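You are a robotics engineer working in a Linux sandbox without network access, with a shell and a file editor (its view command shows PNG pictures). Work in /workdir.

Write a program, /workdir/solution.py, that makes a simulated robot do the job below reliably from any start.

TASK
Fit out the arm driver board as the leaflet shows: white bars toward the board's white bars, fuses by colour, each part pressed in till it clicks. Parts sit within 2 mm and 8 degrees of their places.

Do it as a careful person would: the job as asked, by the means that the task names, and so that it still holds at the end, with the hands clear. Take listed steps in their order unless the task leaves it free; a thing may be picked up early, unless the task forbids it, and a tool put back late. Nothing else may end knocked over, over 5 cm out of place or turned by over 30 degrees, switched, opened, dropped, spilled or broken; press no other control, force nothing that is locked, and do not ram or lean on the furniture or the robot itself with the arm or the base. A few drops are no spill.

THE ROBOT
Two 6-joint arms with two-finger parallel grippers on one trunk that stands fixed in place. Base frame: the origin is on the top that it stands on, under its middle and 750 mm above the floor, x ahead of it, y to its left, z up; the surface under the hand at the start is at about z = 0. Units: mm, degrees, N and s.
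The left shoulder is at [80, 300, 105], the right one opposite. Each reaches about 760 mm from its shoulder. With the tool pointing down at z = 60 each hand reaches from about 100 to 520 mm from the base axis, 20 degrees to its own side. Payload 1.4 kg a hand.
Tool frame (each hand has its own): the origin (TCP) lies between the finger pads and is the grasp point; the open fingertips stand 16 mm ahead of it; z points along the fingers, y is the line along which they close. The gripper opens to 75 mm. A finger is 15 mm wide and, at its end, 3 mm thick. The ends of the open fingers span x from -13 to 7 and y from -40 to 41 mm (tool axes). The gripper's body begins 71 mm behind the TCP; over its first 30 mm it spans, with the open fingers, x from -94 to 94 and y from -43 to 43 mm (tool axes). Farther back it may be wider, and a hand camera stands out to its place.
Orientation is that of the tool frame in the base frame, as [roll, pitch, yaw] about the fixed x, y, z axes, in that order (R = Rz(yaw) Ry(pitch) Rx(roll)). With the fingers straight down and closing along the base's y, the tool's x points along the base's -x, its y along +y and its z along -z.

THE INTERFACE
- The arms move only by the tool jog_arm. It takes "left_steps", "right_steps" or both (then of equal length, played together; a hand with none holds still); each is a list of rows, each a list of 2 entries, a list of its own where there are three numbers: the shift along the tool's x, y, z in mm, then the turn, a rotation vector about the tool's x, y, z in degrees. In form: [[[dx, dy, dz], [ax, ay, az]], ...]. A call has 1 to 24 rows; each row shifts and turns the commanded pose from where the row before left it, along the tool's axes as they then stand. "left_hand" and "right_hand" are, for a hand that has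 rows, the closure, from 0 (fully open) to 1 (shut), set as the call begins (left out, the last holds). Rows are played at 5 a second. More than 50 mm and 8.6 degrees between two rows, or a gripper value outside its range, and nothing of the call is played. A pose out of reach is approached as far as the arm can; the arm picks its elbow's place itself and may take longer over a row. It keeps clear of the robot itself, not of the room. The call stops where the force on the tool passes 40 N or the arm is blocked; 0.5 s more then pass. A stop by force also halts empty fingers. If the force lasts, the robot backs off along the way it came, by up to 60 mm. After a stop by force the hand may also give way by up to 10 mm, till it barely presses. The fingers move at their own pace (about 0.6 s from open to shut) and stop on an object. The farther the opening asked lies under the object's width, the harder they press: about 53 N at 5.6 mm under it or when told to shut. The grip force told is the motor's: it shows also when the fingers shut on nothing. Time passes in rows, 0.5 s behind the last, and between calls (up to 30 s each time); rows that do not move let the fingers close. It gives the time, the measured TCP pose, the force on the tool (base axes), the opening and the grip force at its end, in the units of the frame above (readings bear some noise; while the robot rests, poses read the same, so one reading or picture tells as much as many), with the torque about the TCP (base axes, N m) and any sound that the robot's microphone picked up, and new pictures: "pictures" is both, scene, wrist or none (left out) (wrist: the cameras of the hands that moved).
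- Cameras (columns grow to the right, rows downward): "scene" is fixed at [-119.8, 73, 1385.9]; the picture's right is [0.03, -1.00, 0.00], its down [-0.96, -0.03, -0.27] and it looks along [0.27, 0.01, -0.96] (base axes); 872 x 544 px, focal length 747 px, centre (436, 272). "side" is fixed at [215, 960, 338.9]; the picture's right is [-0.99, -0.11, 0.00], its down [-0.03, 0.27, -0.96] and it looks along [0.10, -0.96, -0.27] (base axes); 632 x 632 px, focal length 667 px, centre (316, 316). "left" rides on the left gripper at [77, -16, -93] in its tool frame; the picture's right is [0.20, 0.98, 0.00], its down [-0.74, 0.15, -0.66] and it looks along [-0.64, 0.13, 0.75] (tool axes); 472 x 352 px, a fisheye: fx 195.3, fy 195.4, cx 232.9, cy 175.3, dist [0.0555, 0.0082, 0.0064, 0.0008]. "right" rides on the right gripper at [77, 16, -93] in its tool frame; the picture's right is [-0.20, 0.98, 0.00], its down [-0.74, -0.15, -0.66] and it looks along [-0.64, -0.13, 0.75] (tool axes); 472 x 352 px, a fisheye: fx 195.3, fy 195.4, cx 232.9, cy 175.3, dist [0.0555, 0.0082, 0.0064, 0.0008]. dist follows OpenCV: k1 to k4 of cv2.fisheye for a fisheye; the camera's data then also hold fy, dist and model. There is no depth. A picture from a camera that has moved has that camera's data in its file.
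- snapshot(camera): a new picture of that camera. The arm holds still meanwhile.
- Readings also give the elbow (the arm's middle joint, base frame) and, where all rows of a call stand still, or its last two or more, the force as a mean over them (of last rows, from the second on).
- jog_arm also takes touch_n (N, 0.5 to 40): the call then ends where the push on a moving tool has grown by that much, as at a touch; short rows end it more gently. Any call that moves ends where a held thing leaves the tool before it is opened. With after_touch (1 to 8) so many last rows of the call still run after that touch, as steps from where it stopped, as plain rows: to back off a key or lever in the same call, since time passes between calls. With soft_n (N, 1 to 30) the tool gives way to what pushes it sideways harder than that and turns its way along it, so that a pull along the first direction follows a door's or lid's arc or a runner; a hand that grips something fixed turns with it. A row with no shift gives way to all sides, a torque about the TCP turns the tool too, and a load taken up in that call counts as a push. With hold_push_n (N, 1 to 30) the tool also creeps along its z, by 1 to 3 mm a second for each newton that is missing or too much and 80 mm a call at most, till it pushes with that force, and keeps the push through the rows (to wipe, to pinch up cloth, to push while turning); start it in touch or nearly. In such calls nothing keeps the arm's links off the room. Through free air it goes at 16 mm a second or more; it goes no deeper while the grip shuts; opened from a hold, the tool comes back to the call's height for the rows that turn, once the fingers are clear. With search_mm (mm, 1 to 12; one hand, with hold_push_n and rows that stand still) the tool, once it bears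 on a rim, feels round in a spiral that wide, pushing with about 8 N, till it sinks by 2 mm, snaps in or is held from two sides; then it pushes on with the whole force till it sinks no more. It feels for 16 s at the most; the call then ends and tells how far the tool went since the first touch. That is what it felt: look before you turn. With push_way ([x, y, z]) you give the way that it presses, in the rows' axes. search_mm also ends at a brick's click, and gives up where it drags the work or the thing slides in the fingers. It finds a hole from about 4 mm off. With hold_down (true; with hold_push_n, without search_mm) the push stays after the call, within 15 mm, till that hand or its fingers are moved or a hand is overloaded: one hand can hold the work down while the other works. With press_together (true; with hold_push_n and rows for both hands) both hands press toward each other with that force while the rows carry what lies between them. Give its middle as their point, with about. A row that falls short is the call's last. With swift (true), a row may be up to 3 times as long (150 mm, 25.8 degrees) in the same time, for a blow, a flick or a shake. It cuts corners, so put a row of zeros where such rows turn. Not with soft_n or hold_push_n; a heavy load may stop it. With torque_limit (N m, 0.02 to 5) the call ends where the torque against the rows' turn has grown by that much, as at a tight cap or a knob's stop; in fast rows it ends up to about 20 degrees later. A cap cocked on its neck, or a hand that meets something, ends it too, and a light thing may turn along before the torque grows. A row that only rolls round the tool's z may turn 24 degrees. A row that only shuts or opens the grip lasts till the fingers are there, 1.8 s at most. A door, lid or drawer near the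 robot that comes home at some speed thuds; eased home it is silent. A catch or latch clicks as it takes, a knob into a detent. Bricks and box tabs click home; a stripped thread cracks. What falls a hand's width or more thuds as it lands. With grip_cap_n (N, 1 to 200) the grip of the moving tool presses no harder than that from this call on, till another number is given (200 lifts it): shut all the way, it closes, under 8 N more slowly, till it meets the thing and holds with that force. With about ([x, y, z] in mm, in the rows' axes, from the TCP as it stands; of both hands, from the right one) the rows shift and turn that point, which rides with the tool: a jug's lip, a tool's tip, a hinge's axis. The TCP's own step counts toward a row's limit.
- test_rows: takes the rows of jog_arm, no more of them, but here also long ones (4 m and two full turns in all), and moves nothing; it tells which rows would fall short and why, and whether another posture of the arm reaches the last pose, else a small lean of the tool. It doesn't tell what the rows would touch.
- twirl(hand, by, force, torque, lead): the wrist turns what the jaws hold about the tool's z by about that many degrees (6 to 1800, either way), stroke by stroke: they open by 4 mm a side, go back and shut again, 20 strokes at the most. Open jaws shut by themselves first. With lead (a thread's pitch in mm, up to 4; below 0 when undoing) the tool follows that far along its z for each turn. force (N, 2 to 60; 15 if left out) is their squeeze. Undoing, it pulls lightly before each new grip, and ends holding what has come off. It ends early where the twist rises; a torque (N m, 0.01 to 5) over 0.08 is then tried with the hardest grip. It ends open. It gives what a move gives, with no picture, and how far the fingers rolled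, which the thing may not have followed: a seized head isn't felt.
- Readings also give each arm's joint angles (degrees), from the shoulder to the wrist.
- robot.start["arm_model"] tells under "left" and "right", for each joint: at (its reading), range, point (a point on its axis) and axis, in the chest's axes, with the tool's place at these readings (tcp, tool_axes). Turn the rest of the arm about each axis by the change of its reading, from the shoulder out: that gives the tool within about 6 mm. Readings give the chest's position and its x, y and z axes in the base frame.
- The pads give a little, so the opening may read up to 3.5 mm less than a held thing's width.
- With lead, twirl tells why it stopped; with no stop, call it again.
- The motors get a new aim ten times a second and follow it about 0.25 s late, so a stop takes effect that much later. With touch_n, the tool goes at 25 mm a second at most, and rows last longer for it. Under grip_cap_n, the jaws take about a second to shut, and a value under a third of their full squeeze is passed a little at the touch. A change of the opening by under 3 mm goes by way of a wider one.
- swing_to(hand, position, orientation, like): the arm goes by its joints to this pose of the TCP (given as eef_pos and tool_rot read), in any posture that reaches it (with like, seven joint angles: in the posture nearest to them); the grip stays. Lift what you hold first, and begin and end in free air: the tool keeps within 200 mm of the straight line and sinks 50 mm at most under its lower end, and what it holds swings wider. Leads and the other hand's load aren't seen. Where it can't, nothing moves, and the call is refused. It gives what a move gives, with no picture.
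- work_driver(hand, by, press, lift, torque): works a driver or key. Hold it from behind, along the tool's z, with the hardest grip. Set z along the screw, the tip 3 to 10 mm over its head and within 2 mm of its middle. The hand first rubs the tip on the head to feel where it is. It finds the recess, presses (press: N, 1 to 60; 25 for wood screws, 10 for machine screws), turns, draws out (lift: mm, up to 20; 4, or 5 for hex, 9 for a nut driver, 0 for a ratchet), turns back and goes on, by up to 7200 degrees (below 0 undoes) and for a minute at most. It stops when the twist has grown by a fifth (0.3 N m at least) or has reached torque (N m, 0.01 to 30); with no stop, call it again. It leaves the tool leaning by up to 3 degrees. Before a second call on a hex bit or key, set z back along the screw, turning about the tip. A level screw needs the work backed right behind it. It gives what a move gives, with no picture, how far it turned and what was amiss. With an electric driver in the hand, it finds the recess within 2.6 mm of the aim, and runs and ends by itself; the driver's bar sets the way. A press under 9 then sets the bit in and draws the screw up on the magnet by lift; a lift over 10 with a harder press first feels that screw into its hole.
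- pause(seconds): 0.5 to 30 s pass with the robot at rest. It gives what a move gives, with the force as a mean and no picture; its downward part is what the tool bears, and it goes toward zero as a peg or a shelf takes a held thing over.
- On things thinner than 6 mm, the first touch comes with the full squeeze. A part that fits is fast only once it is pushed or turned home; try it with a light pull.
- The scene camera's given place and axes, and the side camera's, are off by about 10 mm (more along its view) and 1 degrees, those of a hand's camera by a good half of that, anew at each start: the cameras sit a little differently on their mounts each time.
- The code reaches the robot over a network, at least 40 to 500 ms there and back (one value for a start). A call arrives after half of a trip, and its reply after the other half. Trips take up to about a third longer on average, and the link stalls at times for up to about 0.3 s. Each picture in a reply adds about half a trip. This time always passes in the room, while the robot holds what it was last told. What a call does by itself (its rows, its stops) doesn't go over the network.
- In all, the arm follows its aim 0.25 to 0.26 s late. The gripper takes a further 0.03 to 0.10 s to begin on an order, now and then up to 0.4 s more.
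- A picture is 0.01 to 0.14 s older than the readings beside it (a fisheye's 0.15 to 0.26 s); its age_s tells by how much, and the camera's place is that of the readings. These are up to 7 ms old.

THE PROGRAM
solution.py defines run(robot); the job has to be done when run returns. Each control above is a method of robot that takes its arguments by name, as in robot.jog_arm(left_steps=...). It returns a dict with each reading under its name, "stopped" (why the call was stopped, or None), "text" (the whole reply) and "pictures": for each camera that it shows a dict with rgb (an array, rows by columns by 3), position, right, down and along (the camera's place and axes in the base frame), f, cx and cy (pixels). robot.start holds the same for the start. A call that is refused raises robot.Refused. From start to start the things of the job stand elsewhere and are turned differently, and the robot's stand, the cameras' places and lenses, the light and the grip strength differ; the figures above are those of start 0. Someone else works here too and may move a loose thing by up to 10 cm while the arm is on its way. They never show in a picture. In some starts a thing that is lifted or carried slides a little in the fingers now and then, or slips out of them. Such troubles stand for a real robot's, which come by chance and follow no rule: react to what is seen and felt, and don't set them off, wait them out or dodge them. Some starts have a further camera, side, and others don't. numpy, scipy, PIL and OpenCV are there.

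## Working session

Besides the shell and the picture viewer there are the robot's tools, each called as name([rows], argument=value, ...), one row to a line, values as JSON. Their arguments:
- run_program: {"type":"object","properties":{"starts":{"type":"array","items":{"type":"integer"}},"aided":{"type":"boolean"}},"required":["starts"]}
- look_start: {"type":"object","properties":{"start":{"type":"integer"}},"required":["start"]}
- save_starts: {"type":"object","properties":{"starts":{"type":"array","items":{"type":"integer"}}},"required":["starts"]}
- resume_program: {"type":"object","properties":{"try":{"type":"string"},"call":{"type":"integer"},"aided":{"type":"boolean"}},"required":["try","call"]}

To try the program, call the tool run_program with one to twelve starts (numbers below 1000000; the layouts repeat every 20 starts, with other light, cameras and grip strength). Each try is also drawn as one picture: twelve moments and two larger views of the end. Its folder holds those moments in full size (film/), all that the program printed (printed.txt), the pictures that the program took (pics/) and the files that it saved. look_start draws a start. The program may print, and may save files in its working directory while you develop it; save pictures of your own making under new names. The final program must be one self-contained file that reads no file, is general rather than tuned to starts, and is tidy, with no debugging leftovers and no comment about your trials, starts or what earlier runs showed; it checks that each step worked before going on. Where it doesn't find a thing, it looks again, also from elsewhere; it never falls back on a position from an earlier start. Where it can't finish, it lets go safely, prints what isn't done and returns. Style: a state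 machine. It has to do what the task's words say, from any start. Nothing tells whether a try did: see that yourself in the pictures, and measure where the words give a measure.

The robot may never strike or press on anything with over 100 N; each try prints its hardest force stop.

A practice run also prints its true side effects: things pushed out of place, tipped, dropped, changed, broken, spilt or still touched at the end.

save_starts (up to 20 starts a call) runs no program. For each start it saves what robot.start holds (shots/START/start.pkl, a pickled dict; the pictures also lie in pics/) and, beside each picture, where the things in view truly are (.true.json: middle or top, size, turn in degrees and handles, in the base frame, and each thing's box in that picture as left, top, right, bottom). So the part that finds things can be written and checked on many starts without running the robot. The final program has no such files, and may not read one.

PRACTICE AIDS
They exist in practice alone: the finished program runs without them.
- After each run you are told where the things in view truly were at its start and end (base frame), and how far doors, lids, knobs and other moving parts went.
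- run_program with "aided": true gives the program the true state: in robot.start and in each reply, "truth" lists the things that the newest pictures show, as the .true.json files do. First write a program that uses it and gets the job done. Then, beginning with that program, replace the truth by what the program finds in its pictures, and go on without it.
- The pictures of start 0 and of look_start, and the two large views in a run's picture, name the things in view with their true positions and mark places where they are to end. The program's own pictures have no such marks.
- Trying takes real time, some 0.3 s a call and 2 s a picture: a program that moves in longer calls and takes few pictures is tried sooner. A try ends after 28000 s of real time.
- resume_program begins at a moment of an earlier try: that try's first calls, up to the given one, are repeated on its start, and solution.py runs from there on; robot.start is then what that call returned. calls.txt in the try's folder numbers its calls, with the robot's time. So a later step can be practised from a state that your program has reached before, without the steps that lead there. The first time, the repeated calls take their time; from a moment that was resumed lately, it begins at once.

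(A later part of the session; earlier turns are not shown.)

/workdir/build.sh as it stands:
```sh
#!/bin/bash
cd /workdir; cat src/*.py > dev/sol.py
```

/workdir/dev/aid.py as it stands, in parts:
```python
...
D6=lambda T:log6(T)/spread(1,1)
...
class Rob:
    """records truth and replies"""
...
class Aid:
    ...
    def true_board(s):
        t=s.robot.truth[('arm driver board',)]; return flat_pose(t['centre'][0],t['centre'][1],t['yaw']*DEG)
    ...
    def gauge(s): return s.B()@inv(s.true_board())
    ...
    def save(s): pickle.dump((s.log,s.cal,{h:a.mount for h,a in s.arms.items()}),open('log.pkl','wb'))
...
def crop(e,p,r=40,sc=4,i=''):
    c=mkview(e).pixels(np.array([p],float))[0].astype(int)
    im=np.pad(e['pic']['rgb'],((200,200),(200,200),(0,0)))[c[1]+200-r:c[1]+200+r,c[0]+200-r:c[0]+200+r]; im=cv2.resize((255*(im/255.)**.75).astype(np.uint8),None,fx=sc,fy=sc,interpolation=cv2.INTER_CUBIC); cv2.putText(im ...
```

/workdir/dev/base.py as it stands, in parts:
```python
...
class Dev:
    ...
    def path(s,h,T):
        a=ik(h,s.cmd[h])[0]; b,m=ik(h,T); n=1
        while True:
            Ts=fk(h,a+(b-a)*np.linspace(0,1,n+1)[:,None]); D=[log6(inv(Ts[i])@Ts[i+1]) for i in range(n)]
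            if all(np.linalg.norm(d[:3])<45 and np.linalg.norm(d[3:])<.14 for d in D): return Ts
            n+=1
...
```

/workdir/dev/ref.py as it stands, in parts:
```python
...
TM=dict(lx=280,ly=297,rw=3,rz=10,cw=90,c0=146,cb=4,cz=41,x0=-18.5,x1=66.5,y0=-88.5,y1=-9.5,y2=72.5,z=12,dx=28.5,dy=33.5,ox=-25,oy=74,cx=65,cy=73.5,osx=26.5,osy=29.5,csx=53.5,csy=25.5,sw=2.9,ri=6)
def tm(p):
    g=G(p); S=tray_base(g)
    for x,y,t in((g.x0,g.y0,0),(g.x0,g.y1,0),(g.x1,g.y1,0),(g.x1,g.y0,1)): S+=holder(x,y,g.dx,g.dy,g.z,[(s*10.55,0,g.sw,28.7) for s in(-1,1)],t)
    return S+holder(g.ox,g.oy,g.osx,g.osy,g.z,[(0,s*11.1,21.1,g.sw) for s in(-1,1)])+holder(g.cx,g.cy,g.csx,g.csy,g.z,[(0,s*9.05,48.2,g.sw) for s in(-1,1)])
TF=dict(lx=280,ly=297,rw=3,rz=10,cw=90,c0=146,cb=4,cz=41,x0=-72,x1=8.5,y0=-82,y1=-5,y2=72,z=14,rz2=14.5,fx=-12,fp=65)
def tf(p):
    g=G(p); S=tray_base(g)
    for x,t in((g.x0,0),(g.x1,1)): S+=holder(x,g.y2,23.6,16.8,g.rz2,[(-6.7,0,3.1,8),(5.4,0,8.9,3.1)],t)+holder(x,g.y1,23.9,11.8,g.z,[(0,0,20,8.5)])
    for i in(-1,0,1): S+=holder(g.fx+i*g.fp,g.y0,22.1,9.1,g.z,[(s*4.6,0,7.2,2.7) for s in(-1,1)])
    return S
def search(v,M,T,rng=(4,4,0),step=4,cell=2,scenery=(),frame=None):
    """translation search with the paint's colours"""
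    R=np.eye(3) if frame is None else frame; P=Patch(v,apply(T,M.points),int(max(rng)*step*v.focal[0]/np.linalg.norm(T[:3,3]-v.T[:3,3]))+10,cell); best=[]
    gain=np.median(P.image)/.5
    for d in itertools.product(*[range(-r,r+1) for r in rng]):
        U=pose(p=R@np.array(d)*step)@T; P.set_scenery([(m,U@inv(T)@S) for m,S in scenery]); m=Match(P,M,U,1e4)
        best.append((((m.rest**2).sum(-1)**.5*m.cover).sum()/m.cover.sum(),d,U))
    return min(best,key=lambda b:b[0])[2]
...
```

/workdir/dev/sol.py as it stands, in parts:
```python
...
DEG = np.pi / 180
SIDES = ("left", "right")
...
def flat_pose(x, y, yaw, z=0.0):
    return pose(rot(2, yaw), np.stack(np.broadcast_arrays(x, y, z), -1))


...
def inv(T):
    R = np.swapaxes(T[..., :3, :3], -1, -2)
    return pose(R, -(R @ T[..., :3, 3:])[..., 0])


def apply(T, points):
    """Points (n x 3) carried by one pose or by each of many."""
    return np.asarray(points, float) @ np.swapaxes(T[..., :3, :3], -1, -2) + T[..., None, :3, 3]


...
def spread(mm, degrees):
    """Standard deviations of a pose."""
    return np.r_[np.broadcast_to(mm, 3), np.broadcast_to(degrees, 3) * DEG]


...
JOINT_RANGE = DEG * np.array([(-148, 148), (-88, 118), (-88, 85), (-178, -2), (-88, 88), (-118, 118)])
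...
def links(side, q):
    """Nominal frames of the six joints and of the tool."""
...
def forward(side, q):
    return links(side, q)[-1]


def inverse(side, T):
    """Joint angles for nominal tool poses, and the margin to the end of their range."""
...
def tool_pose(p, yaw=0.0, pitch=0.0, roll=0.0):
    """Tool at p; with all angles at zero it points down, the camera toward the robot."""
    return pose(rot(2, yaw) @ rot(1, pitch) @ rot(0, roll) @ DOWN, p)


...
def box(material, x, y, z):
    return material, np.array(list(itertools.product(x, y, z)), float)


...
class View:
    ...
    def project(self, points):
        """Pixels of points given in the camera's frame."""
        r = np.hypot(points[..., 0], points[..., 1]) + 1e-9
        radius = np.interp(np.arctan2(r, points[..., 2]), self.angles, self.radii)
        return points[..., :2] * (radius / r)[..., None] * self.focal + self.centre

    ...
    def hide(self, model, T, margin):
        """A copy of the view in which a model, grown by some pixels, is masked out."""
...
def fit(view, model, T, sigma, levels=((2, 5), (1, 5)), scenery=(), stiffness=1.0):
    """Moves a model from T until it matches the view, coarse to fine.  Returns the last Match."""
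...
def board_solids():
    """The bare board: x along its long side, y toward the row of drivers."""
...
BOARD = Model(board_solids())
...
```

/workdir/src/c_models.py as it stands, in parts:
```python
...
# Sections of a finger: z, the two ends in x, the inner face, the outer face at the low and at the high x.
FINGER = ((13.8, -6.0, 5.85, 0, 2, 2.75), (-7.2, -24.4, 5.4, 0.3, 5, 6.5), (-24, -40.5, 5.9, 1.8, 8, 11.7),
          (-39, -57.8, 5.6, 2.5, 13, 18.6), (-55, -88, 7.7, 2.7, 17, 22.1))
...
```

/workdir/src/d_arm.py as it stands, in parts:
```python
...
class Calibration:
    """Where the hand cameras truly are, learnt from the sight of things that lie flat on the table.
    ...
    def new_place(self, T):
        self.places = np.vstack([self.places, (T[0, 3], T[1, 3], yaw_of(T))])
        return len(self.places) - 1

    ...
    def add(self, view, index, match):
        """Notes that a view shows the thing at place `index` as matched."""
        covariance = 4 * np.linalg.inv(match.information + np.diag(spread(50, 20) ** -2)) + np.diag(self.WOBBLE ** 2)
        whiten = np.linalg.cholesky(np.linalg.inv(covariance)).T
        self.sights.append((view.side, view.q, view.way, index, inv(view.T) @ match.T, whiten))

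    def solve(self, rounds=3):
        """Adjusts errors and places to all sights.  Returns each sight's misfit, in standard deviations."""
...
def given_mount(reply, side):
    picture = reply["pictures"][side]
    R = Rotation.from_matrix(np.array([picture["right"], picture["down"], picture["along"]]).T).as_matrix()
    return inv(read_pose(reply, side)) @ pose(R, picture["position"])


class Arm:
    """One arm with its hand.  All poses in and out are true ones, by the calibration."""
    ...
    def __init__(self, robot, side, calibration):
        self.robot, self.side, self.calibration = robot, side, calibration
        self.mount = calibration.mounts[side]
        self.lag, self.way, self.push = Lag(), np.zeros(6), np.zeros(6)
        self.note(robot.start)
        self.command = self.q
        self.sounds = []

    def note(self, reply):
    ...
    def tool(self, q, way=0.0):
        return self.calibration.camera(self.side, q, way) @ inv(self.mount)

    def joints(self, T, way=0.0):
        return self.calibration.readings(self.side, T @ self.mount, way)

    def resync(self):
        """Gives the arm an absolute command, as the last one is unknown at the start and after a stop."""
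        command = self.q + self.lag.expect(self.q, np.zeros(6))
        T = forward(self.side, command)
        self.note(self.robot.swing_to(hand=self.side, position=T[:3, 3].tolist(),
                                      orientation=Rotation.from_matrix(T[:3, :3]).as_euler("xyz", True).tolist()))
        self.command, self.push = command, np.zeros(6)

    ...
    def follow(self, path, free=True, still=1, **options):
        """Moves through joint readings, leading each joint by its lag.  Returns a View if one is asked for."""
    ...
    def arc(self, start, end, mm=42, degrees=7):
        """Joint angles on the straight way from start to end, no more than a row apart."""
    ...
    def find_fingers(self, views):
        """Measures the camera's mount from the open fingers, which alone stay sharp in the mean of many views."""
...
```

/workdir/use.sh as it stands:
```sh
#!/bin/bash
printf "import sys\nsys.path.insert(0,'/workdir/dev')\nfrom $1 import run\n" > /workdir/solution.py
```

View /workdir/tmp/a.png

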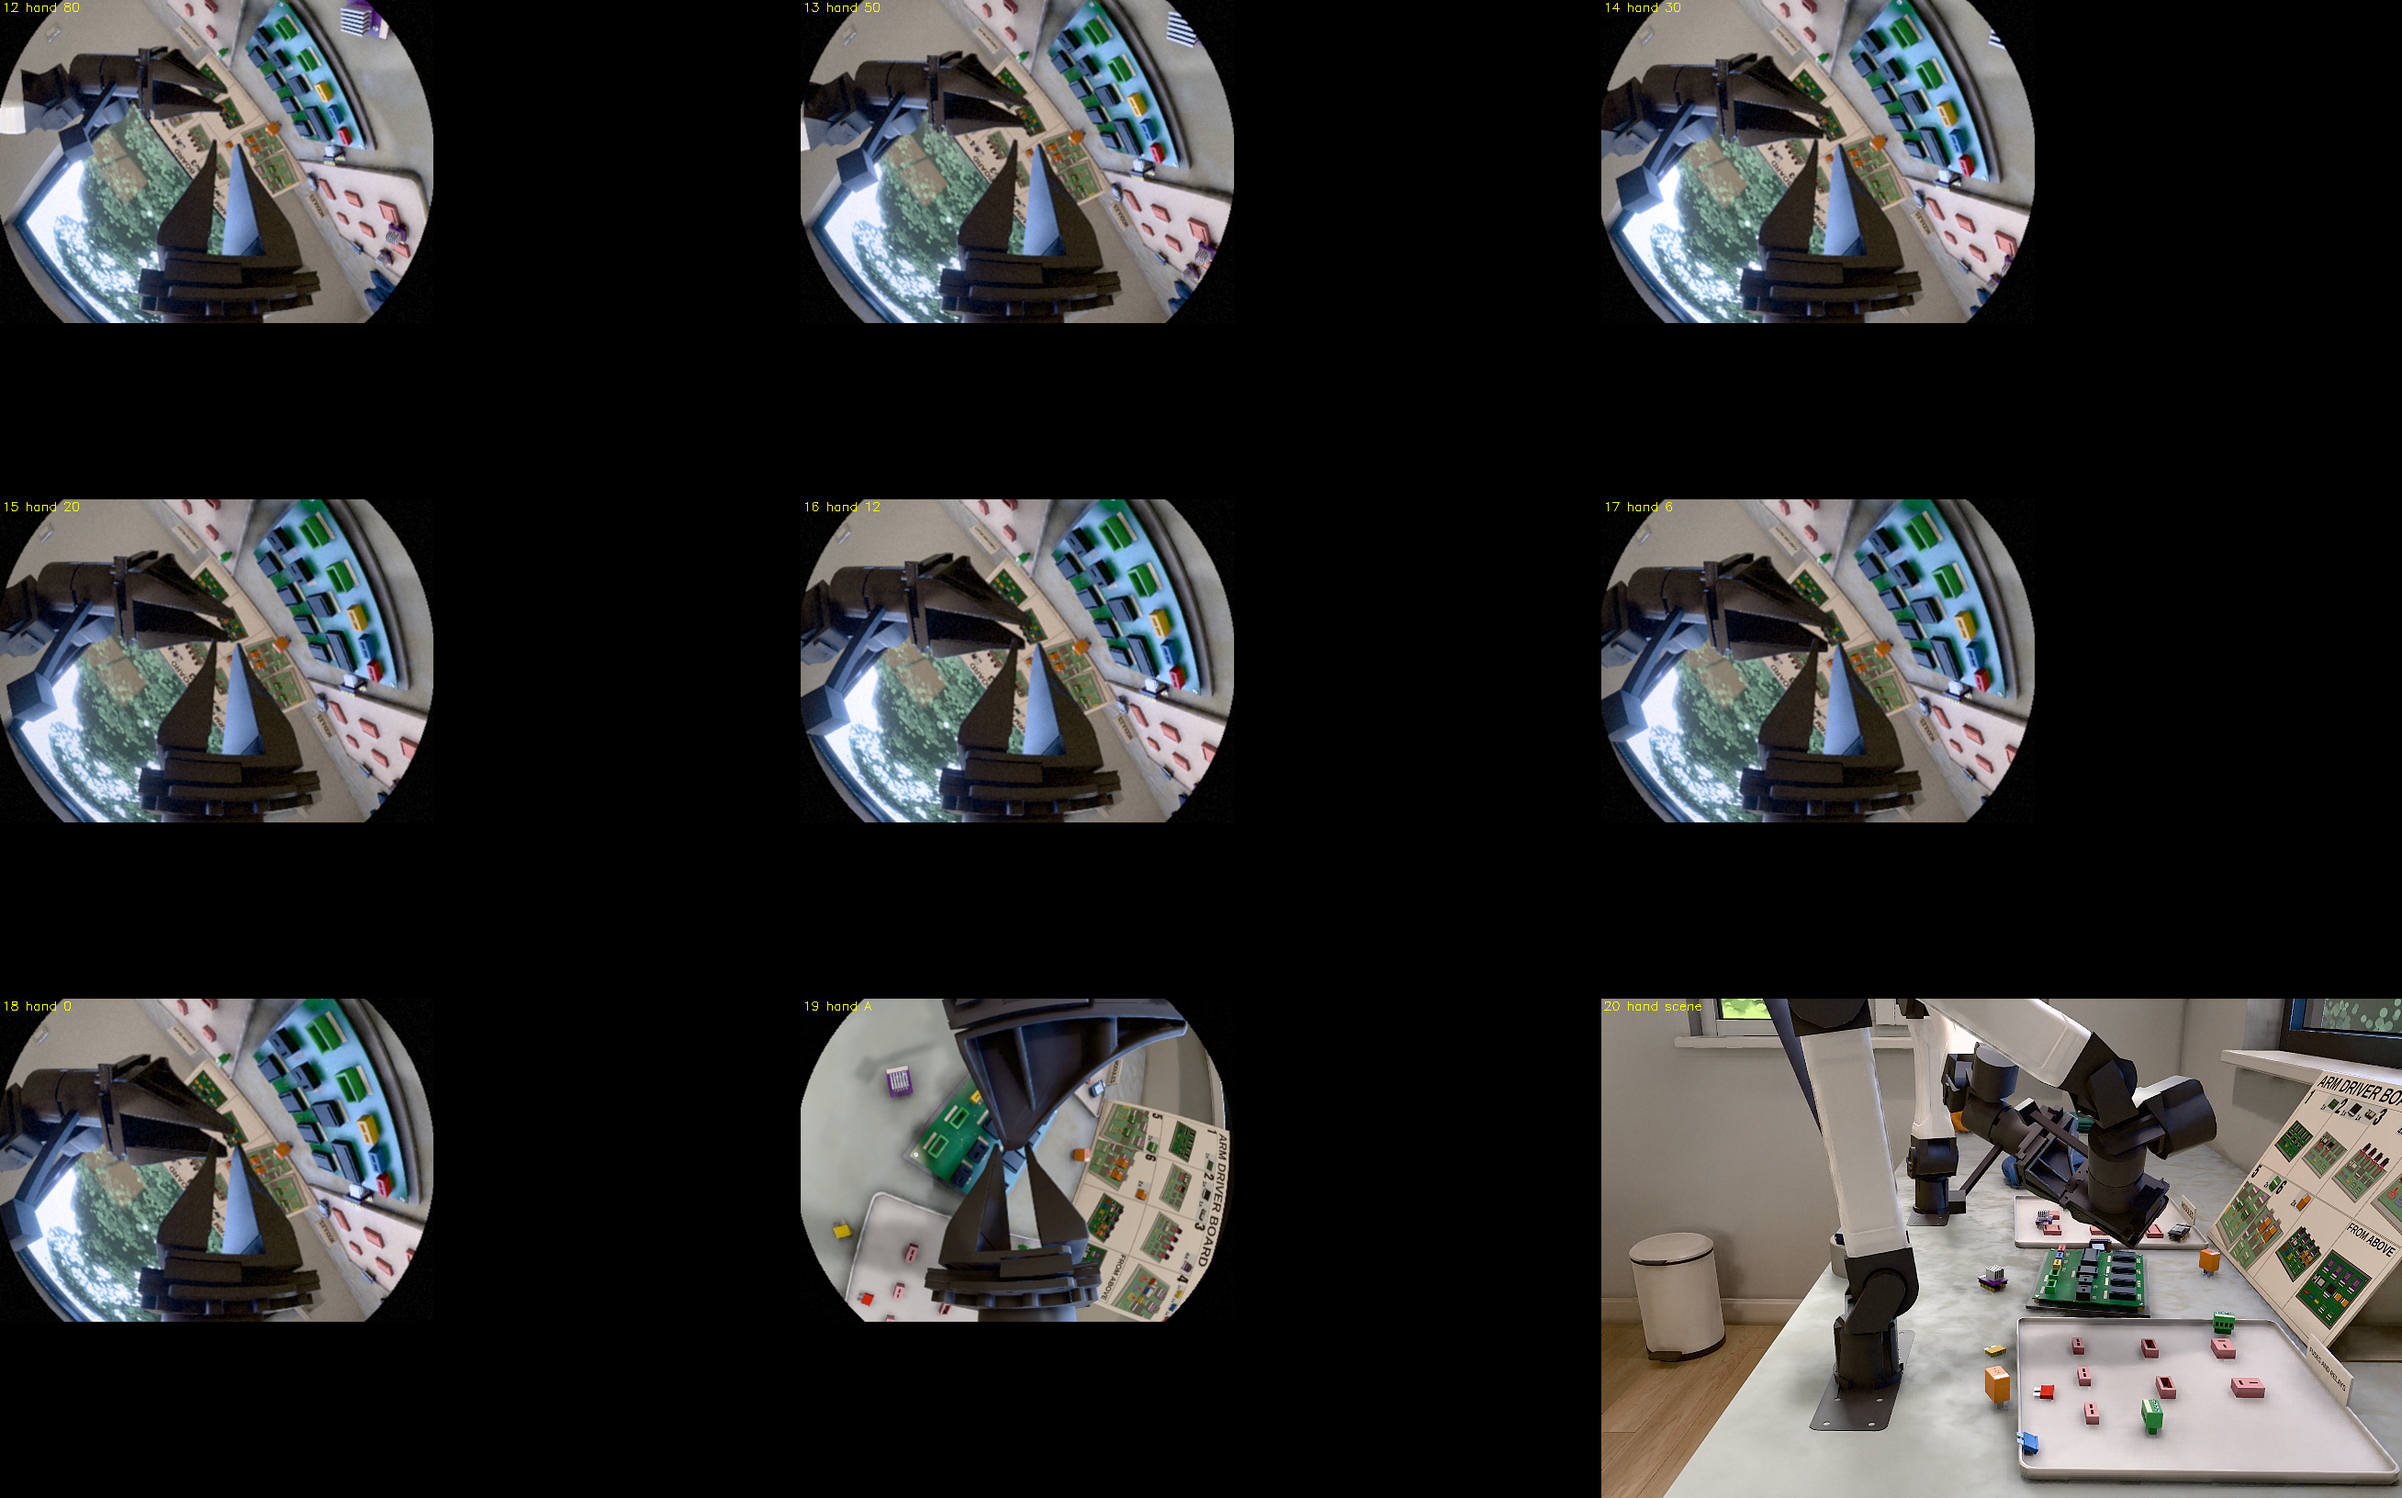

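```bash
cd /workdir
cat > src/e_room.py <<'EOF'

# ------------------------------------------------------------------ clearance

def finger_points(gap):
    """Points on both fingers, dense near the tips."""
    sections = np.array(FINGER)
    points = []
    for z in (TIP, TIP - 2.5, 9, 4, -2, -9, -17, -26, -36, -46, -55):
        low, high, inner, thin, thick = (np.interp(-z, -sections[:, 0], column) for column in sections.T[1:])
        rounding = 2.5 * (z == TIP)
        for share in np.linspace(0, 1, 4 if z > -10 else 3):
            x = low + rounding + share * (high - low - 2 * rounding)
            faces = (inner, thin + share * (thick - thin)) if z > 0 or share == 0 else (thin + share * (thick - thin),)
            points += [(x, side * (gap / 2 + y), z) for y in faces for side in (-1, 1)]
    return np.array(points)


def body_points(side):
    """Points on the gripper's body and on its camera."""
    y = -16 if side == "left" else 16
    body = itertools.product((-94, -60, -25, 12), (-48, -16, 16, 48), (-66,))
    back = itertools.product((-94, 12), (-48, 0, 48), (-95,))
    camera = [(x, y + dy, z) for x, z in ((96, -82), (66, -92), (108, -106), (70, -125)) for dy in (-19, 19)]
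    return np.array([*body, *back, *camera], float)


def arm_balls(side, q):
    """Centres of balls that cover an arm from the foot to the fingers; BALL_RADII has their sizes."""
    frames = links(side, q)
    spots = ((0, [(0, 0, -75), (0, 0, -35)]), (1, [(0, 0, z) for z in range(0, 265, 44)]),
             (2, [(60, 0, 55), (110, 0, 60), (160, 0, 60), (205, 0, 60), (245, 0, 60)]), (3, [(0, 0, -74)]),
             (6, [(-44, 0, -120), (-70, 25, -75), (-70, -25, -75), (-15, 25, -75), (-15, -25, -75), (30, 0, -125),
                  (85, -16 if side == "left" else 16, -100), (-20, 0, -30), (0, 0, 0)]))
    return np.concatenate([apply(frames[link], points) for link, points in spots], -2)


BALL_RADII = np.array([40, 40, 42] + [34] * 5 + [42] + [32] * 4 + [42, 44, 40] + [34] * 4 + [22, 30, 36, 24], float)
SHOULDER_BALLS, WRIST_BALLS, HAND_BALLS = np.s_[:8], np.s_[9:16], np.s_[16:]


def room_between(a, b, first=np.s_[:], second=np.s_[:]):
    """Least distance between the chosen balls of two arms."""
    distance = np.linalg.norm(a[..., first, None, :] - b[..., None, second, :], axis=-1)
    return (distance - BALL_RADII[first, None] - BALL_RADII[second]).min((-1, -2))


class Terrain:
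    """Heights of all that stands on the table, in cells of 1 mm."""

    LOW, SIZE, TALL = np.array([-200, -950]), np.array([1000, 1900]), 255
    RADII = np.array([0, 1, 2, 3, 5, 8, 12, 17, 24, 33, 45, 62])

    def __init__(self, floors, obstacles):
        """Takes lists of convex solids, as their corners: those to stand on, and those to keep clear of."""
        self.floor, layers = self.heights(floors), [self.heights(obstacles)]
        for step in np.diff(self.RADII):
            grown = layers[-1]
            for k in range(step):
                shape = cv2.MORPH_CROSS if (self.RADII[len(layers) - 1] + k) % 2 else cv2.MORPH_RECT
                grown = cv2.dilate(grown, cv2.getStructuringElement(shape, (3, 3)))
            layers.append(grown)
        self.layers = np.stack(layers, -1)

    def heights(self, solids):
        heights = np.zeros(self.SIZE, np.uint8)
        for corners in sorted(solids, key=lambda corners: corners[:, 2].max()):
            outline = cv2.convexHull((corners[:, :2] - self.LOW)[:, ::-1].round().astype(np.int32))
            cv2.fillConvexPoly(heights, outline, int(np.clip(round(corners[:, 2].max()), 0, self.TALL)))
        return heights

    def cells(self, points):
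        index = np.clip(points[..., :2] - self.LOW + 0.5, 0, self.SIZE - 1).astype(int)
        return index[..., 0], index[..., 1]

    def distance(self, points):
        """From points to the nearest obstacle, up to the largest radius."""
        tops = self.layers[self.cells(points)]
        rise = np.maximum(points[..., 2:].astype(np.float32) - tops, 0)
        rise[tops == 0], rise[tops == self.TALL] = 99, 0
        across = np.r_[0, (self.RADII[1:] + self.RADII[:-1]) / 2].astype(np.float32)
        return np.sqrt((rise ** 2 + across ** 2).min(-1))

    def height(self, points):
        """Of points over the floor under them."""
        return points[..., 2] - self.floor[self.cells(points)]

    def room(self, side, T, points):
        """What is left between tool points and the obstacles, and between them and the floor.

        Points far from the fingertips are placed less exactly, and so need more.
        """
        need = 0.5 + 0.06 * np.linalg.norm(points - (0, 0, TIP), axis=1)
        world = apply(T, points)
        return (self.distance(world) - need).min(-1), (self.height(world) - need).min(-1)

    def arm_room(self, side, q):
        """What is left around the wrist and forearm, and between the hand and its own shoulder."""
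        balls = arm_balls(side, q)
        wrist = balls[..., WRIST_BALLS, :]
        outside = (np.minimum(self.distance(wrist), wrist[..., 2]) - BALL_RADII[WRIST_BALLS]).min(-1)
        return np.minimum(2 * outside, room_between(balls, balls, SHOULDER_BALLS, HAND_BALLS))
EOF
sed -i 's/^FINGER = ((13.8/TIP = 15.0\nFINGER = ((13.8/' src/c_models.py; grep -n "TIP" src/c_models.py; python - <<'EOF'
import json,glob
for f in sorted(glob.glob('/workdir/shots/*/pics/*.true.json'),key=lambda f:int(f.split('/')[3])):
    for t in json.load(open(f))['things']:
        if 'leaflet' in t['name'] or 'shirt' in t['name']: print(f.split('/')[3],t['name'],t['centre'],t['size'],t.get('yaw'))
EOF
grep -h -o "driver board leaflet[^;]*" runs/*/printed.txt | sort | uniq | head
```

```text
59:TIP = 15.0Traceback (most recent call last):
  File "<stdin>", line 4, in <module>
KeyError: 'size'
```

```bash
cd /workdir; cat >> src/e_room.py <<'EOF'


class Blocked(Exception):
    """There is no way to do what was asked."""


class Mover:
    """Moves the two arms clear of the terrain and of each other."""

    ROOM = 18

    def __init__(self, robot, calibration):
        self.arms = [Arm(robot, side, calibration) for side in SIDES]
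        self.terrain, self.random = None, np.random.default_rng(1)

    def other(self, arm):
        return self.arms[arm is self.arms[0]]

    @staticmethod
    def points(arm, gap):
        return np.vstack([finger_points(gap), body_points(arm.side)])

    def room(self, arm, q, gap=None, other=None):
        """The least room around an arm and its load, at each of the joint readings q."""
        points = np.vstack([self.points(arm, arm.gap if gap is None else gap), arm.load])
        rooms = [*self.terrain.room(arm.side, arm.tool(q), points), self.terrain.arm_room(arm.side, q)]
        if other is not False:
            partner = self.other(arm)
            rooms.append(room_between(arm_balls(arm.side, q), arm_balls(partner.side, partner.q)))
        return np.min(rooms, 0)

    def route(self, arm, goal, gap):
        """The shortest of many random ways that keeps its room."""
        ends = np.array([arm.q, goal])
        least = np.minimum(self.room(arm, ends, gap) - 1, self.ROOM)
        ways = [ends]
        for scale in (0.3, 0.6, 1.0, 1.5):
            for shares in ([0.5], [0.1, 0.9], [0, 0.5, 1], [0], [1]):
                noise = self.random.normal(size=(40, len(shares), 6)) * scale * DEG * np.array([10, 22, 22, 25, 20, 15])
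                vias = np.clip(arm.q + np.outer(shares, goal - arm.q) + noise, *(JOINT_RANGE + (0.06, -0.06)).T)
                vias = vias[inverse(arm.side, forward(arm.side, vias))[1].min(1) > 0.03]
                ways += [np.vstack([arm.q, via, goal]) for via in vias]
        ways.sort(key=lambda way: np.linalg.norm(np.diff(way, axis=0) * (4, 4, 3, 2, 2, 1), axis=1).sum())
        for way in ways:
            fine = np.vstack([arm.arc(a, b, 14, 5) for a, b in zip(way, way[1:])])
            along = np.cumsum(np.linalg.norm(np.diff(forward(arm.side, fine)[:, :3, 3], axis=0, prepend=0), axis=1))
            need = np.minimum(np.minimum(least[0] + 0.1 * (along - along[0]), least[1] + 0.1 * (along[-1] - along)),
                              self.ROOM)
            if all((self.room(arm, fine[k::4], gap) >= need[k::4]).all() for k in range(min(4, len(fine)))):
                return np.vstack([arm.arc(a, b) for a, b in zip(way, way[1:])])
        raise Blocked("no free way")

    def travel(self, arm, goal, **options):
        return arm.follow(self.route(arm, goal, options.get("gap")), **options)

    def vantages(self, arm, aims, distances, count=3000):
        """Random joint readings from which the camera looks down on one of the aims, with the cameras' poses."""
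        draw = self.random.uniform
        cameras = tool_pose((0, 0, 0), draw(-np.pi, np.pi, count), draw(-45, 30, count) * DEG,
                            draw(-25, 25, count) * DEG) @ arm.mount
        rays = arm.lens.rays(draw(110, 360, count), draw(40, 140, count)).T
        offsets = (cameras[:, :3, :3] @ rays[..., None])[..., 0] * draw(*distances, (count, 1))
        cameras[:, :3, 3] = self.random.choice(aims, count) - offsets
        q, margin = arm.joints(cameras @ inv(arm.mount))
        good = (margin > 0.07) & (offsets[:, 2] < -0.45 * np.linalg.norm(offsets, axis=1))
        return q[good], cameras[good]

    @staticmethod
    def sharpness(arm, cameras, points):
        """How well each camera would see each point: pixels to the mm across and along the table, in the mean."""
        local = apply(inv(cameras), points)
        at = np.clip(arm.lens.project(local), 0, arm.lens.size - 1).astype(int)
        distance = np.linalg.norm(local, axis=-1)
        steepness = np.clip((cameras[..., None, 2, 3] - points[:, 2]) / distance, 0, 1)
        return arm.lens.valid[at[..., 1], at[..., 0]] * arm.lens.focal[0] / distance * np.sqrt(steepness)

    def look_from_best(self, arm, q, scores, room=14):
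        """Takes a picture from the best of the joint readings q that has room and a way to it."""
        order = np.argsort(-(scores - 0.04 * np.linalg.norm(q - arm.q, axis=1)))
        for batch in np.array_split(order, len(order) // 100 + 1):
            for i in batch[self.room(arm, q[batch]) > room][:2]:
                try:
                    return self.travel(arm, q[i], still=2, pictures="wrist")
                except Blocked:
                    continue
        raise Blocked("no place to look from")
EOF
python - <<'EOF'
import re
p='/workdir/src/d_arm.py'; s=open(p).read()
s=s.replace('''        self.command = self.q
        self.sounds = []
''','''        self.command, self.load = self.q, np.zeros((0, 3))
        self.note_lens()

    def note_lens(self):
        """Marks which pixels show the table, well clear of the open fingers and of the picture's edge."""
        view = self.view()
        self.lens = view.hide(*view.fingers, 8)
        self.lens.valid = cv2.erode(self.lens.valid, np.ones((25, 25)), borderType=cv2.BORDER_CONSTANT, borderValue=0)
''')
open(p,'w').write(s)
EOF
./build.sh
cat > dev/aid2.py <<'EOF'
from aid import *
from ref import tm,tf,TM,TF
import ref
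TMP=pickle.load(open('/workdir/tmp/TM.pkl','rb'))
def leaflet_strips(T):
    return [apply(T,box('',(-210,210),(-96+8*i,-96+8*i+8),(0,min(265,(i+1)*11.+4)))[1]) for i in range(24)]
class Aid2(Aid):
    def __init__(s,robot):
        s.robot=Rob(robot); s.things=list(robot.start['truth']); s.log=[]
        s.cal=Calibration({h:given_mount(robot.start,h) for h in SIDES}); s.mv=Mover(s.robot,s.cal); s.arms=dict(zip(SIDES,s.mv.arms))
        s.k=s.cal.new_place(s.true_board()); s.rng=np.random.default_rng(0); s.all={}; s.note()
        fixed=[box('',(-60,60),(-60,60),(0,300))[1],box('',(10,500),(-900,900),(0,85))[1]]+leaflet_strips(flat_pose(550,0,-90*DEG)@np.diag([4,1,1,1]))
        s.mv.terrain=Terrain([],fixed)
        for a in s.mv.arms: a.resync()
    def note(s):
        for t in s.robot.last:
            s.all[(t['name'],tuple(np.round(t['centre'][:2])))]=t
    def keep(s,a,tag,cam=None): Aid.keep(s,a,tag,cam); s.note()
    def parts(s): return [t for t in s.all.values() if 'size' in t and max(t['size'])<60 and ('plug' not in t['name'] or 'terminal' in t['name'])]
    def place(s,name):
        t=[t for t in s.all.values() if name in t['name']]
        return s.gauge()@flat_pose(t[0]['centre'][0],t[0]['centre'][1],t[0]['yaw']*DEG) if t else None
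    def terrain(s,skip=None):
        B=s.B(); O=[box('',(-60,60),(-60,60),(0,300))[1]]+[apply(B,c) for m,c in board_solids()]; F=[]; ys=[]
        for name,S in(('modules tray',tm(TMP)),('relays tray',tf(TF))):
            T=s.place(name); F.append(apply(T,S[0][1])); O+=[apply(T,c) for m,c in S[1:]]; ys.append(T[1,3])
        L=s.place('leaflet'); O+=leaflet_strips(L if L is not None else flat_pose(560,B[1,3],-90*DEG))
        O+=[box('',(0,800),(ys[0]+160,950),(0,90))[1],box('',(0,800),(-950,ys[1]-170),(0,40))[1],box('',(720,800),(-950,950),(0,300))[1]]
        for t in s.parts():
            if t is not skip: r=max(t['size'][:2])/2+2; O.append(apply(s.gauge()@flat_pose(*t['centre'][:2],t['yaw']*DEG),box('',(-r,r),(-r,r),(0,2*t['centre'][2]+1))[1]))
        s.mv.terrain=Terrain(F,O)
    def park(s,h):
        a=s.arms[h]; g=1 if h=='left' else -1; s.mv.travel(a,a.joints(tool_pose([250,500*g,170],50*g*DEG,-20*DEG))[0])
    def survey(s,h,n=7):
        a=s.arms[h]; g=1 if h=='left' else -1; mv=s.mv
        P=np.array([(x,g*y,10.) for x in range(90,600,35) for y in range(-40,640,35) if np.hypot(x-60,y-300)>70]); got=np.zeros(len(P)); views=[]
        for i in range(n):
            q,C=mv.vantages(a,P,(200,380),6000); S=mv.sharpness(a,C,P)**2; gain=(np.exp(-2*got)-np.exp(-2*(got+S))).sum(1)
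            v=mv.look_from_best(a,q,gain/gain.max(),10); got+=mv.sharpness(a,v.T,P)**2; s.keep(a,'survey'); views.append(v)
        print(h,'coverage',np.percentile(got,[0,5,25,50])); return views
    def calibrate(s,h,n=6,views=()):
        a=s.arms[h]; mv=s.mv; views=list(views); qs=[v.q for v in views] or [a.q]
        for i in range(n):
            P=apply(s.B(),[(x,y,15) for x in(-80,0,80) for y in(-60,0,60)]); q,C=mv.vantages(a,P[4:5],(150,330)); S=mv.sharpness(a,C,P)
            nov=np.linalg.norm(q[:,None]-np.array(qs),axis=2).min(1); v=mv.look_from_best(a,q,S.clip(0,.9).mean(1)+.4*nov.clip(0,1.2)); qs.append(a.q); views.append(a.view()); s.keep(a,'board')
            v=v.hide(*v.fingers,12); B=s.B(); m=fit(v,BOARD,B,spread(30,15),((6,10),(3,8),(2,4),(1,4)),stiffness=3)
            if m.cost/m.area<1.4: s.cal.add(v,s.k,m); s.cal.solve()
            if i>=n-2: print(h,'cost %.2f'%(m.cost/m.area),D6(inv(B)@m.T))
        a.find_fingers(views); a.note_lens(); print('mount',D6(inv(s.cal.mounts[h])@a.mount))
    def near(s,a,p,n,tag,dist=(60,200),want=1.6,**k):
        dirs=[]; mv=s.mv
        for i in range(n):
            q,C=mv.vantages(a,p[None],dist,6000); u=C[:,:3,3]-p; d=np.linalg.norm(u,axis=1); u/=d[:,None]
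            S=mv.sharpness(a,C,p[None])[:,0]; sc=np.where(S>0,np.minimum(195/d,want)/want,-9)+.3*u[:,2]*(i==0)+(np.min([np.linalg.norm(u-w,axis=1) for w in dirs],0).clip(0,.7) if dirs else 0)
            v=mv.look_from_best(a,q,sc,10); w=v.T[:3,3]-p; dirs.append(w/np.linalg.norm(w)); s.keep(a,tag); s.log[-1].update(k)
EOF
cat > dev/e3.py <<'EOF'
from aid2 import *
def run(robot):
    s=Aid2(robot); V={}
    s.park('right')
    for h in SIDES: V[h]=s.survey(h); s.park(h)
    s.terrain(); done=set()
    for h in SIDES:
        a=s.arms[h]; s.calibrate(h,6,V[h]); s.terrain(); t0=time.time()
        for name in('modules tray','relays tray'):
            p=s.place(name)[:3,3]
            if (p[1]>s.B()[1,3])==(h=='left'): s.near(a,p,3,'tray '+name,(150,260),1.)
        for t in sorted(s.parts(),key=lambda t:t['centre'][1]):
            if (t['centre'][1]>0)!=(h=='left'): continue
            p=apply(s.gauge(),[t['centre']])[0]
            try:
                s.near(a,p,2,'near '+t['name'],(110,260),thing=t)
                if t['name'] not in done and CLOSE: s.near(a,p,5,'close '+t['name'],(45,130),3.5,thing=t); done.add(t['name'])
            except Blocked as e: print('blocked',t['name'],t['centre'],e)
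        s.park(h); s.save()
CLOSE=True
EOF
./use.sh e3; python - <<'EOF'
import json,glob
for f in sorted(glob.glob('/workdir/shots/7/pics/*.true.json')):
    for t in json.load(open(f))['things']:
        if 'leaflet' in t['name'] or 'shirt' in t['name'] or 'relay' in t['name']: print(t)
EOF
```

```text
{'name': 'orange relay', 'centre': [345.0, -530.0, 21.0], 'size': [23.0, 16.0, 34.0], 'yaw': -74.0, 'tilt': 0, 'foot_top_z': [4.0, 38.0]}
{'name': 'orange relay', 'centre': [125.0, -570.0, 17.0], 'size': [23.0, 16.0, 34.0], 'yaw': 104.0, 'tilt': 0, 'foot_top_z': [0.0, 34.0]}
{'name': 'blue t-shirt', 'centre': [261.0, 322.0, 28.0], 'corners': [[156.0, 264.0, 17.0], [357.0, 248.0, 15.0], [356.0, 351.0, 43.0], [176.0, 422.0, 4.0]], 'top_z': 79.0, 'own_corners': [[202.0, 270.0, 2.0], [240.0, 358.0, 1.0], [319.0, 258.0, 1.0], [277.0, 275.0, 37.0]], 'lies_open': 0.22, 'neck': [285.0, 285.0, 29.0], 'box': [183, -68, 468, 125]}
{'name': 'driver board leaflet', 'centre': [567.0, -236.0, 133.0], 'size': [420.0, 193.0, 265.0], 'yaw': -90.0, 'tilt': 0, 'foot_top_z': [0.0, 265.0], 'box': [-9, 92, 69, 232]}
{'name': 'orange relay', 'centre': [345.0, -530.0, 21.0], 'size': [23.0, 16.0, 34.0], 'yaw': -74.0, 'tilt': 0, 'foot_top_z': [4.0, 38.0], 'box': [38, 104, 65, 132]}
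{'name': 'orange relay', 'centre': [125.0, -570.0, 17.0], 'size': [23.0, 16.0, 34.0], 'yaw': 104.0, 'tilt': 0, 'foot_top_z': [0.0, 34.0]}
{'name': 'blue t-shirt', 'centre': [261.0, 322.0, 28.0], 'corners': [[156.0, 264.0, 17.0], [357.0, 248.0, 15.0], [356.0, 351.0, 43.0], [176.0, 422.0, 4.0]], 'top_z': 79.0, 'own_corners': [[202.0, 270.0, 2.0], [240.0, 358.0, 1.0], [319.0, 258.0, 1.0], [277.0, 275.0, 37.0]], 'lies_open': 0.22, 'neck': [285.0, 285.0, 29.0]}
{'name': 'driver board leaflet', 'centre': [567.0, -236.0, 133.0], 'size': [420.0, 193.0, 265.0], 'yaw': -90.0, 'tilt': 0, 'foot_top_z': [0.0, 265.0], 'box': [135, 117, 475, 380]}
{'name': 'orange relay', 'centre': [345.0, -530.0, 21.0], 'size': [23.0, 16.0, 34.0], 'yaw': -74.0, 'tilt': 0, 'foot_top_z': [4.0, 38.0], 'box': [602, 212, 617, 224]}
{'name': 'orange relay', 'centre': [125.0, -570.0, 17.0], 'size': [23.0, 16.0, 34.0], 'yaw': 104.0, 'tilt': 0, 'foot_top_z': [0.0, 34.0], 'box': [601, 326, 617, 336]}
{'name': 'blue t-shirt', 'centre': [261.0, 322.0, 28.0], 'corners': [[156.0, 264.0, 17.0], [357.0, 248.0, 15.0], [356.0, 351.0, 43.0], [176.0, 422.0, 4.0]], 'top_z': 79.0, 'own_corners': [[202.0, 270.0, 2.0], [240.0, 358.0, 1.0], [319.0, 258.0, 1.0], [277.0, 275.0, 37.0]], 'lies_open': 0.22, 'neck': [285.0, 285.0, 29.0], 'box': [141, 112, 234, 224]}
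{'name': 'driver board leaflet', 'centre': [567.0, -236.0, 133.0], 'size': [420.0, 193.0, 265.0], 'yaw': -90.0, 'tilt': 0, 'foot_top_z': [0.0, 265.0], 'box': [376, 0, 623, 153]}
{'name': 'orange relay', 'centre': [345.0, -530.0, 21.0], 'size': [23.0, 16.0, 34.0], 'yaw': -74.0, 'tilt': 0, 'foot_top_z': [4.0, 38.0], 'box': [516, 423, 543, 457]}
{'name': 'orange relay', 'centre': [125.0, -570.0, 17.0], 'size': [23.0, 16.0, 34.0], 'yaw': 104.0, 'tilt': 0, 'foot_top_z': [0.0, 34.0], 'box': [336, 457, 359, 496]}
{'name': 'blue t-shirt', 'centre': [261.0, 322.0, 28.0], 'corners': [[156.0, 264.0, 17.0], [357.0, 248.0, 15.0], [356.0, 351.0, 43.0], [176.0, 422.0, 4.0]], 'top_z': 79.0, 'own_corners': [[202.0, 270.0, 2.0], [240.0, 358.0, 1.0], [319.0, 258.0, 1.0], [277.0, 275.0, 37.0]], 'lies_open': 0.22, 'neck': [285.0, 285.0, 29.0], 'box': [322, 251, 381, 290]}
{'name': 'driver board leaflet', 'centre': [567.0, -236.0, 133.0], 'size': [420.0, 193.0, 265.0], 'yaw': -90.0, 'tilt': 0, 'foot_top_z': [0.0, 265.0], 'box': [468, 195, 632, 417]}
```

run_program(starts=[2], aided=true)

```text
start 2: the program ran to its end; ended at 402 s after 116 calls; force stops 0; side effects: none; picture: runs/009_start2/film.png
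truly, at the start (base frame, mm): arm driver board middle [313.0, -55.0, 13.0], turned -100.0 degrees; purple driver module middle [337.0, 58.0, 12.0], turned -91.0 degrees; purple driver module middle [180.0, -68.0, 14.0], turned -137.0 degrees; purple driver module middle [311.0, 299.0, 18.0], turned -180.0 degrees; purple driver module middle [260.0, 193.0, 19.0], turned 169.0 degrees; black processor module middle [476.0, 144.0, 12.0], turned -119.0 degrees; blue display module middle [422.0, 348.0, 13.0], turned -17.0 degrees; orange relay middle [480.0, -14.0, 17.0], turned 120.0 degrees; green terminal plug middle [444.0, -206.0, 16.0], turned -13.0 degrees; orange relay middle [191.0, -355.0, 17.0], turned 115.0 degrees; green terminal plug middle [326.0, -397.0, 16.0], turned -90.0 degrees; red fuse middle [235.0, -342.0, 6.0], turned 83.0 degrees; blue fuse middle [217.0, -427.0, 11.0], turned 90.0 degrees; yellow fuse middle [185.0, -250.0, 2.0], turned 38.0 degrees; fuses and relays tray middle [360.0, -325.0, 21.0], turned -90.0 degrees; modules tray middle [360.0, 225.0, 21.0], turned -90.0 degrees
truly, at the end (base frame, mm): arm driver board middle [313.0, -55.0, 13.0], turned -100.0 degrees; purple driver module middle [337.0, 58.0, 12.0], turned -91.0 degrees; purple driver module middle [180.0, -68.0, 14.0], turned -137.0 degrees; purple driver module middle [311.0, 299.0, 18.0], turned -180.0 degrees; purple driver module middle [260.0, 193.0, 19.0], turned 169.0 degrees; black processor module middle [476.0, 144.0, 12.0], turned -119.0 degrees; blue display module middle [422.0, 348.0, 13.0], turned -17.0 degrees; orange relay middle [480.0, -14.0, 17.0], turned 120.0 degrees; green terminal plug middle [444.0, -206.0, 16.0], turned -13.0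 degrees; orange relay middle [191.0, -355.0, 17.0], turned 115.0 degrees; green terminal plug middle [326.0, -397.0, 16.0], turned -90.0 degrees; red fuse middle [235.0, -342.0, 6.0], turned 83.0 degrees; blue fuse middle [217.0, -427.0, 11.0], turned 90.0 degrees; yellow fuse middle [185.0, -250.0, 2.0], turned 38.0 degrees; blue t-shirt middle [311.0, 522.0, 28.0], its own corners (two of the hem, then the upper outer ends) [[252.0, 470.0, 2.0], [290.0, 558.0, 1.0], [369.0, 458.0, 1.0], [327.0, 475.0, 37.0]], the middle of its top edge [335.0, 485.0, 29.0], 22% lying open; red plug middle [250.0, -598.0, 10.0], turned -180.0 degrees
left coverage [0.11 0.32 0.52 0.76]
right coverage [0.08 0.31 0.54 0.82]
left cost 0.85 [ 2.37 -0.5  -0.13 -0.43 -0.16 -0.38]
left cost 0.68 [ 0.32  1.15  0.65  0.21  0.25 -0.06]
mount [-7.1  -1.13  4.97  0.09  0.09  0.12]
right cost 1.17 [ 0.2  -0.95  0.08 -0.03  0.37 -0.13]
right cost 0.90 [-0.16  0.37  0.89 -0.11 -0.13  0.17]
mount [ 2.21 -1.04 -0.07 -0.07  0.12 -0.12]
```

```bash
cd /workdir; cat > tmp/cl.py <<'EOF'
import sys; sys.path.insert(0,'/workdir/dev')
from ref import *
import re
L,cal,mounts=pickle.load(open(sys.argv[1]+'/log.pkl','rb')); ims=[]; px=int(sys.argv[4]) if len(sys.argv)>4 else 200
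for i,e in enumerate(L):
    if re.search(sys.argv[2],e['tag']):
        p=apply(e['gauge'],[e['thing']['centre']])[0]; d=np.linalg.norm(p-e['C'][:3,3]); r=int(30*200/d); ims.append(cv2.resize(crop(e,p,r,px/2/r,i),(px,px)))
save('a',ims,int(sys.argv[3]))
EOF
python tmp/cl.py runs/009_start2 close 8 190
```

```text
(no output)
```

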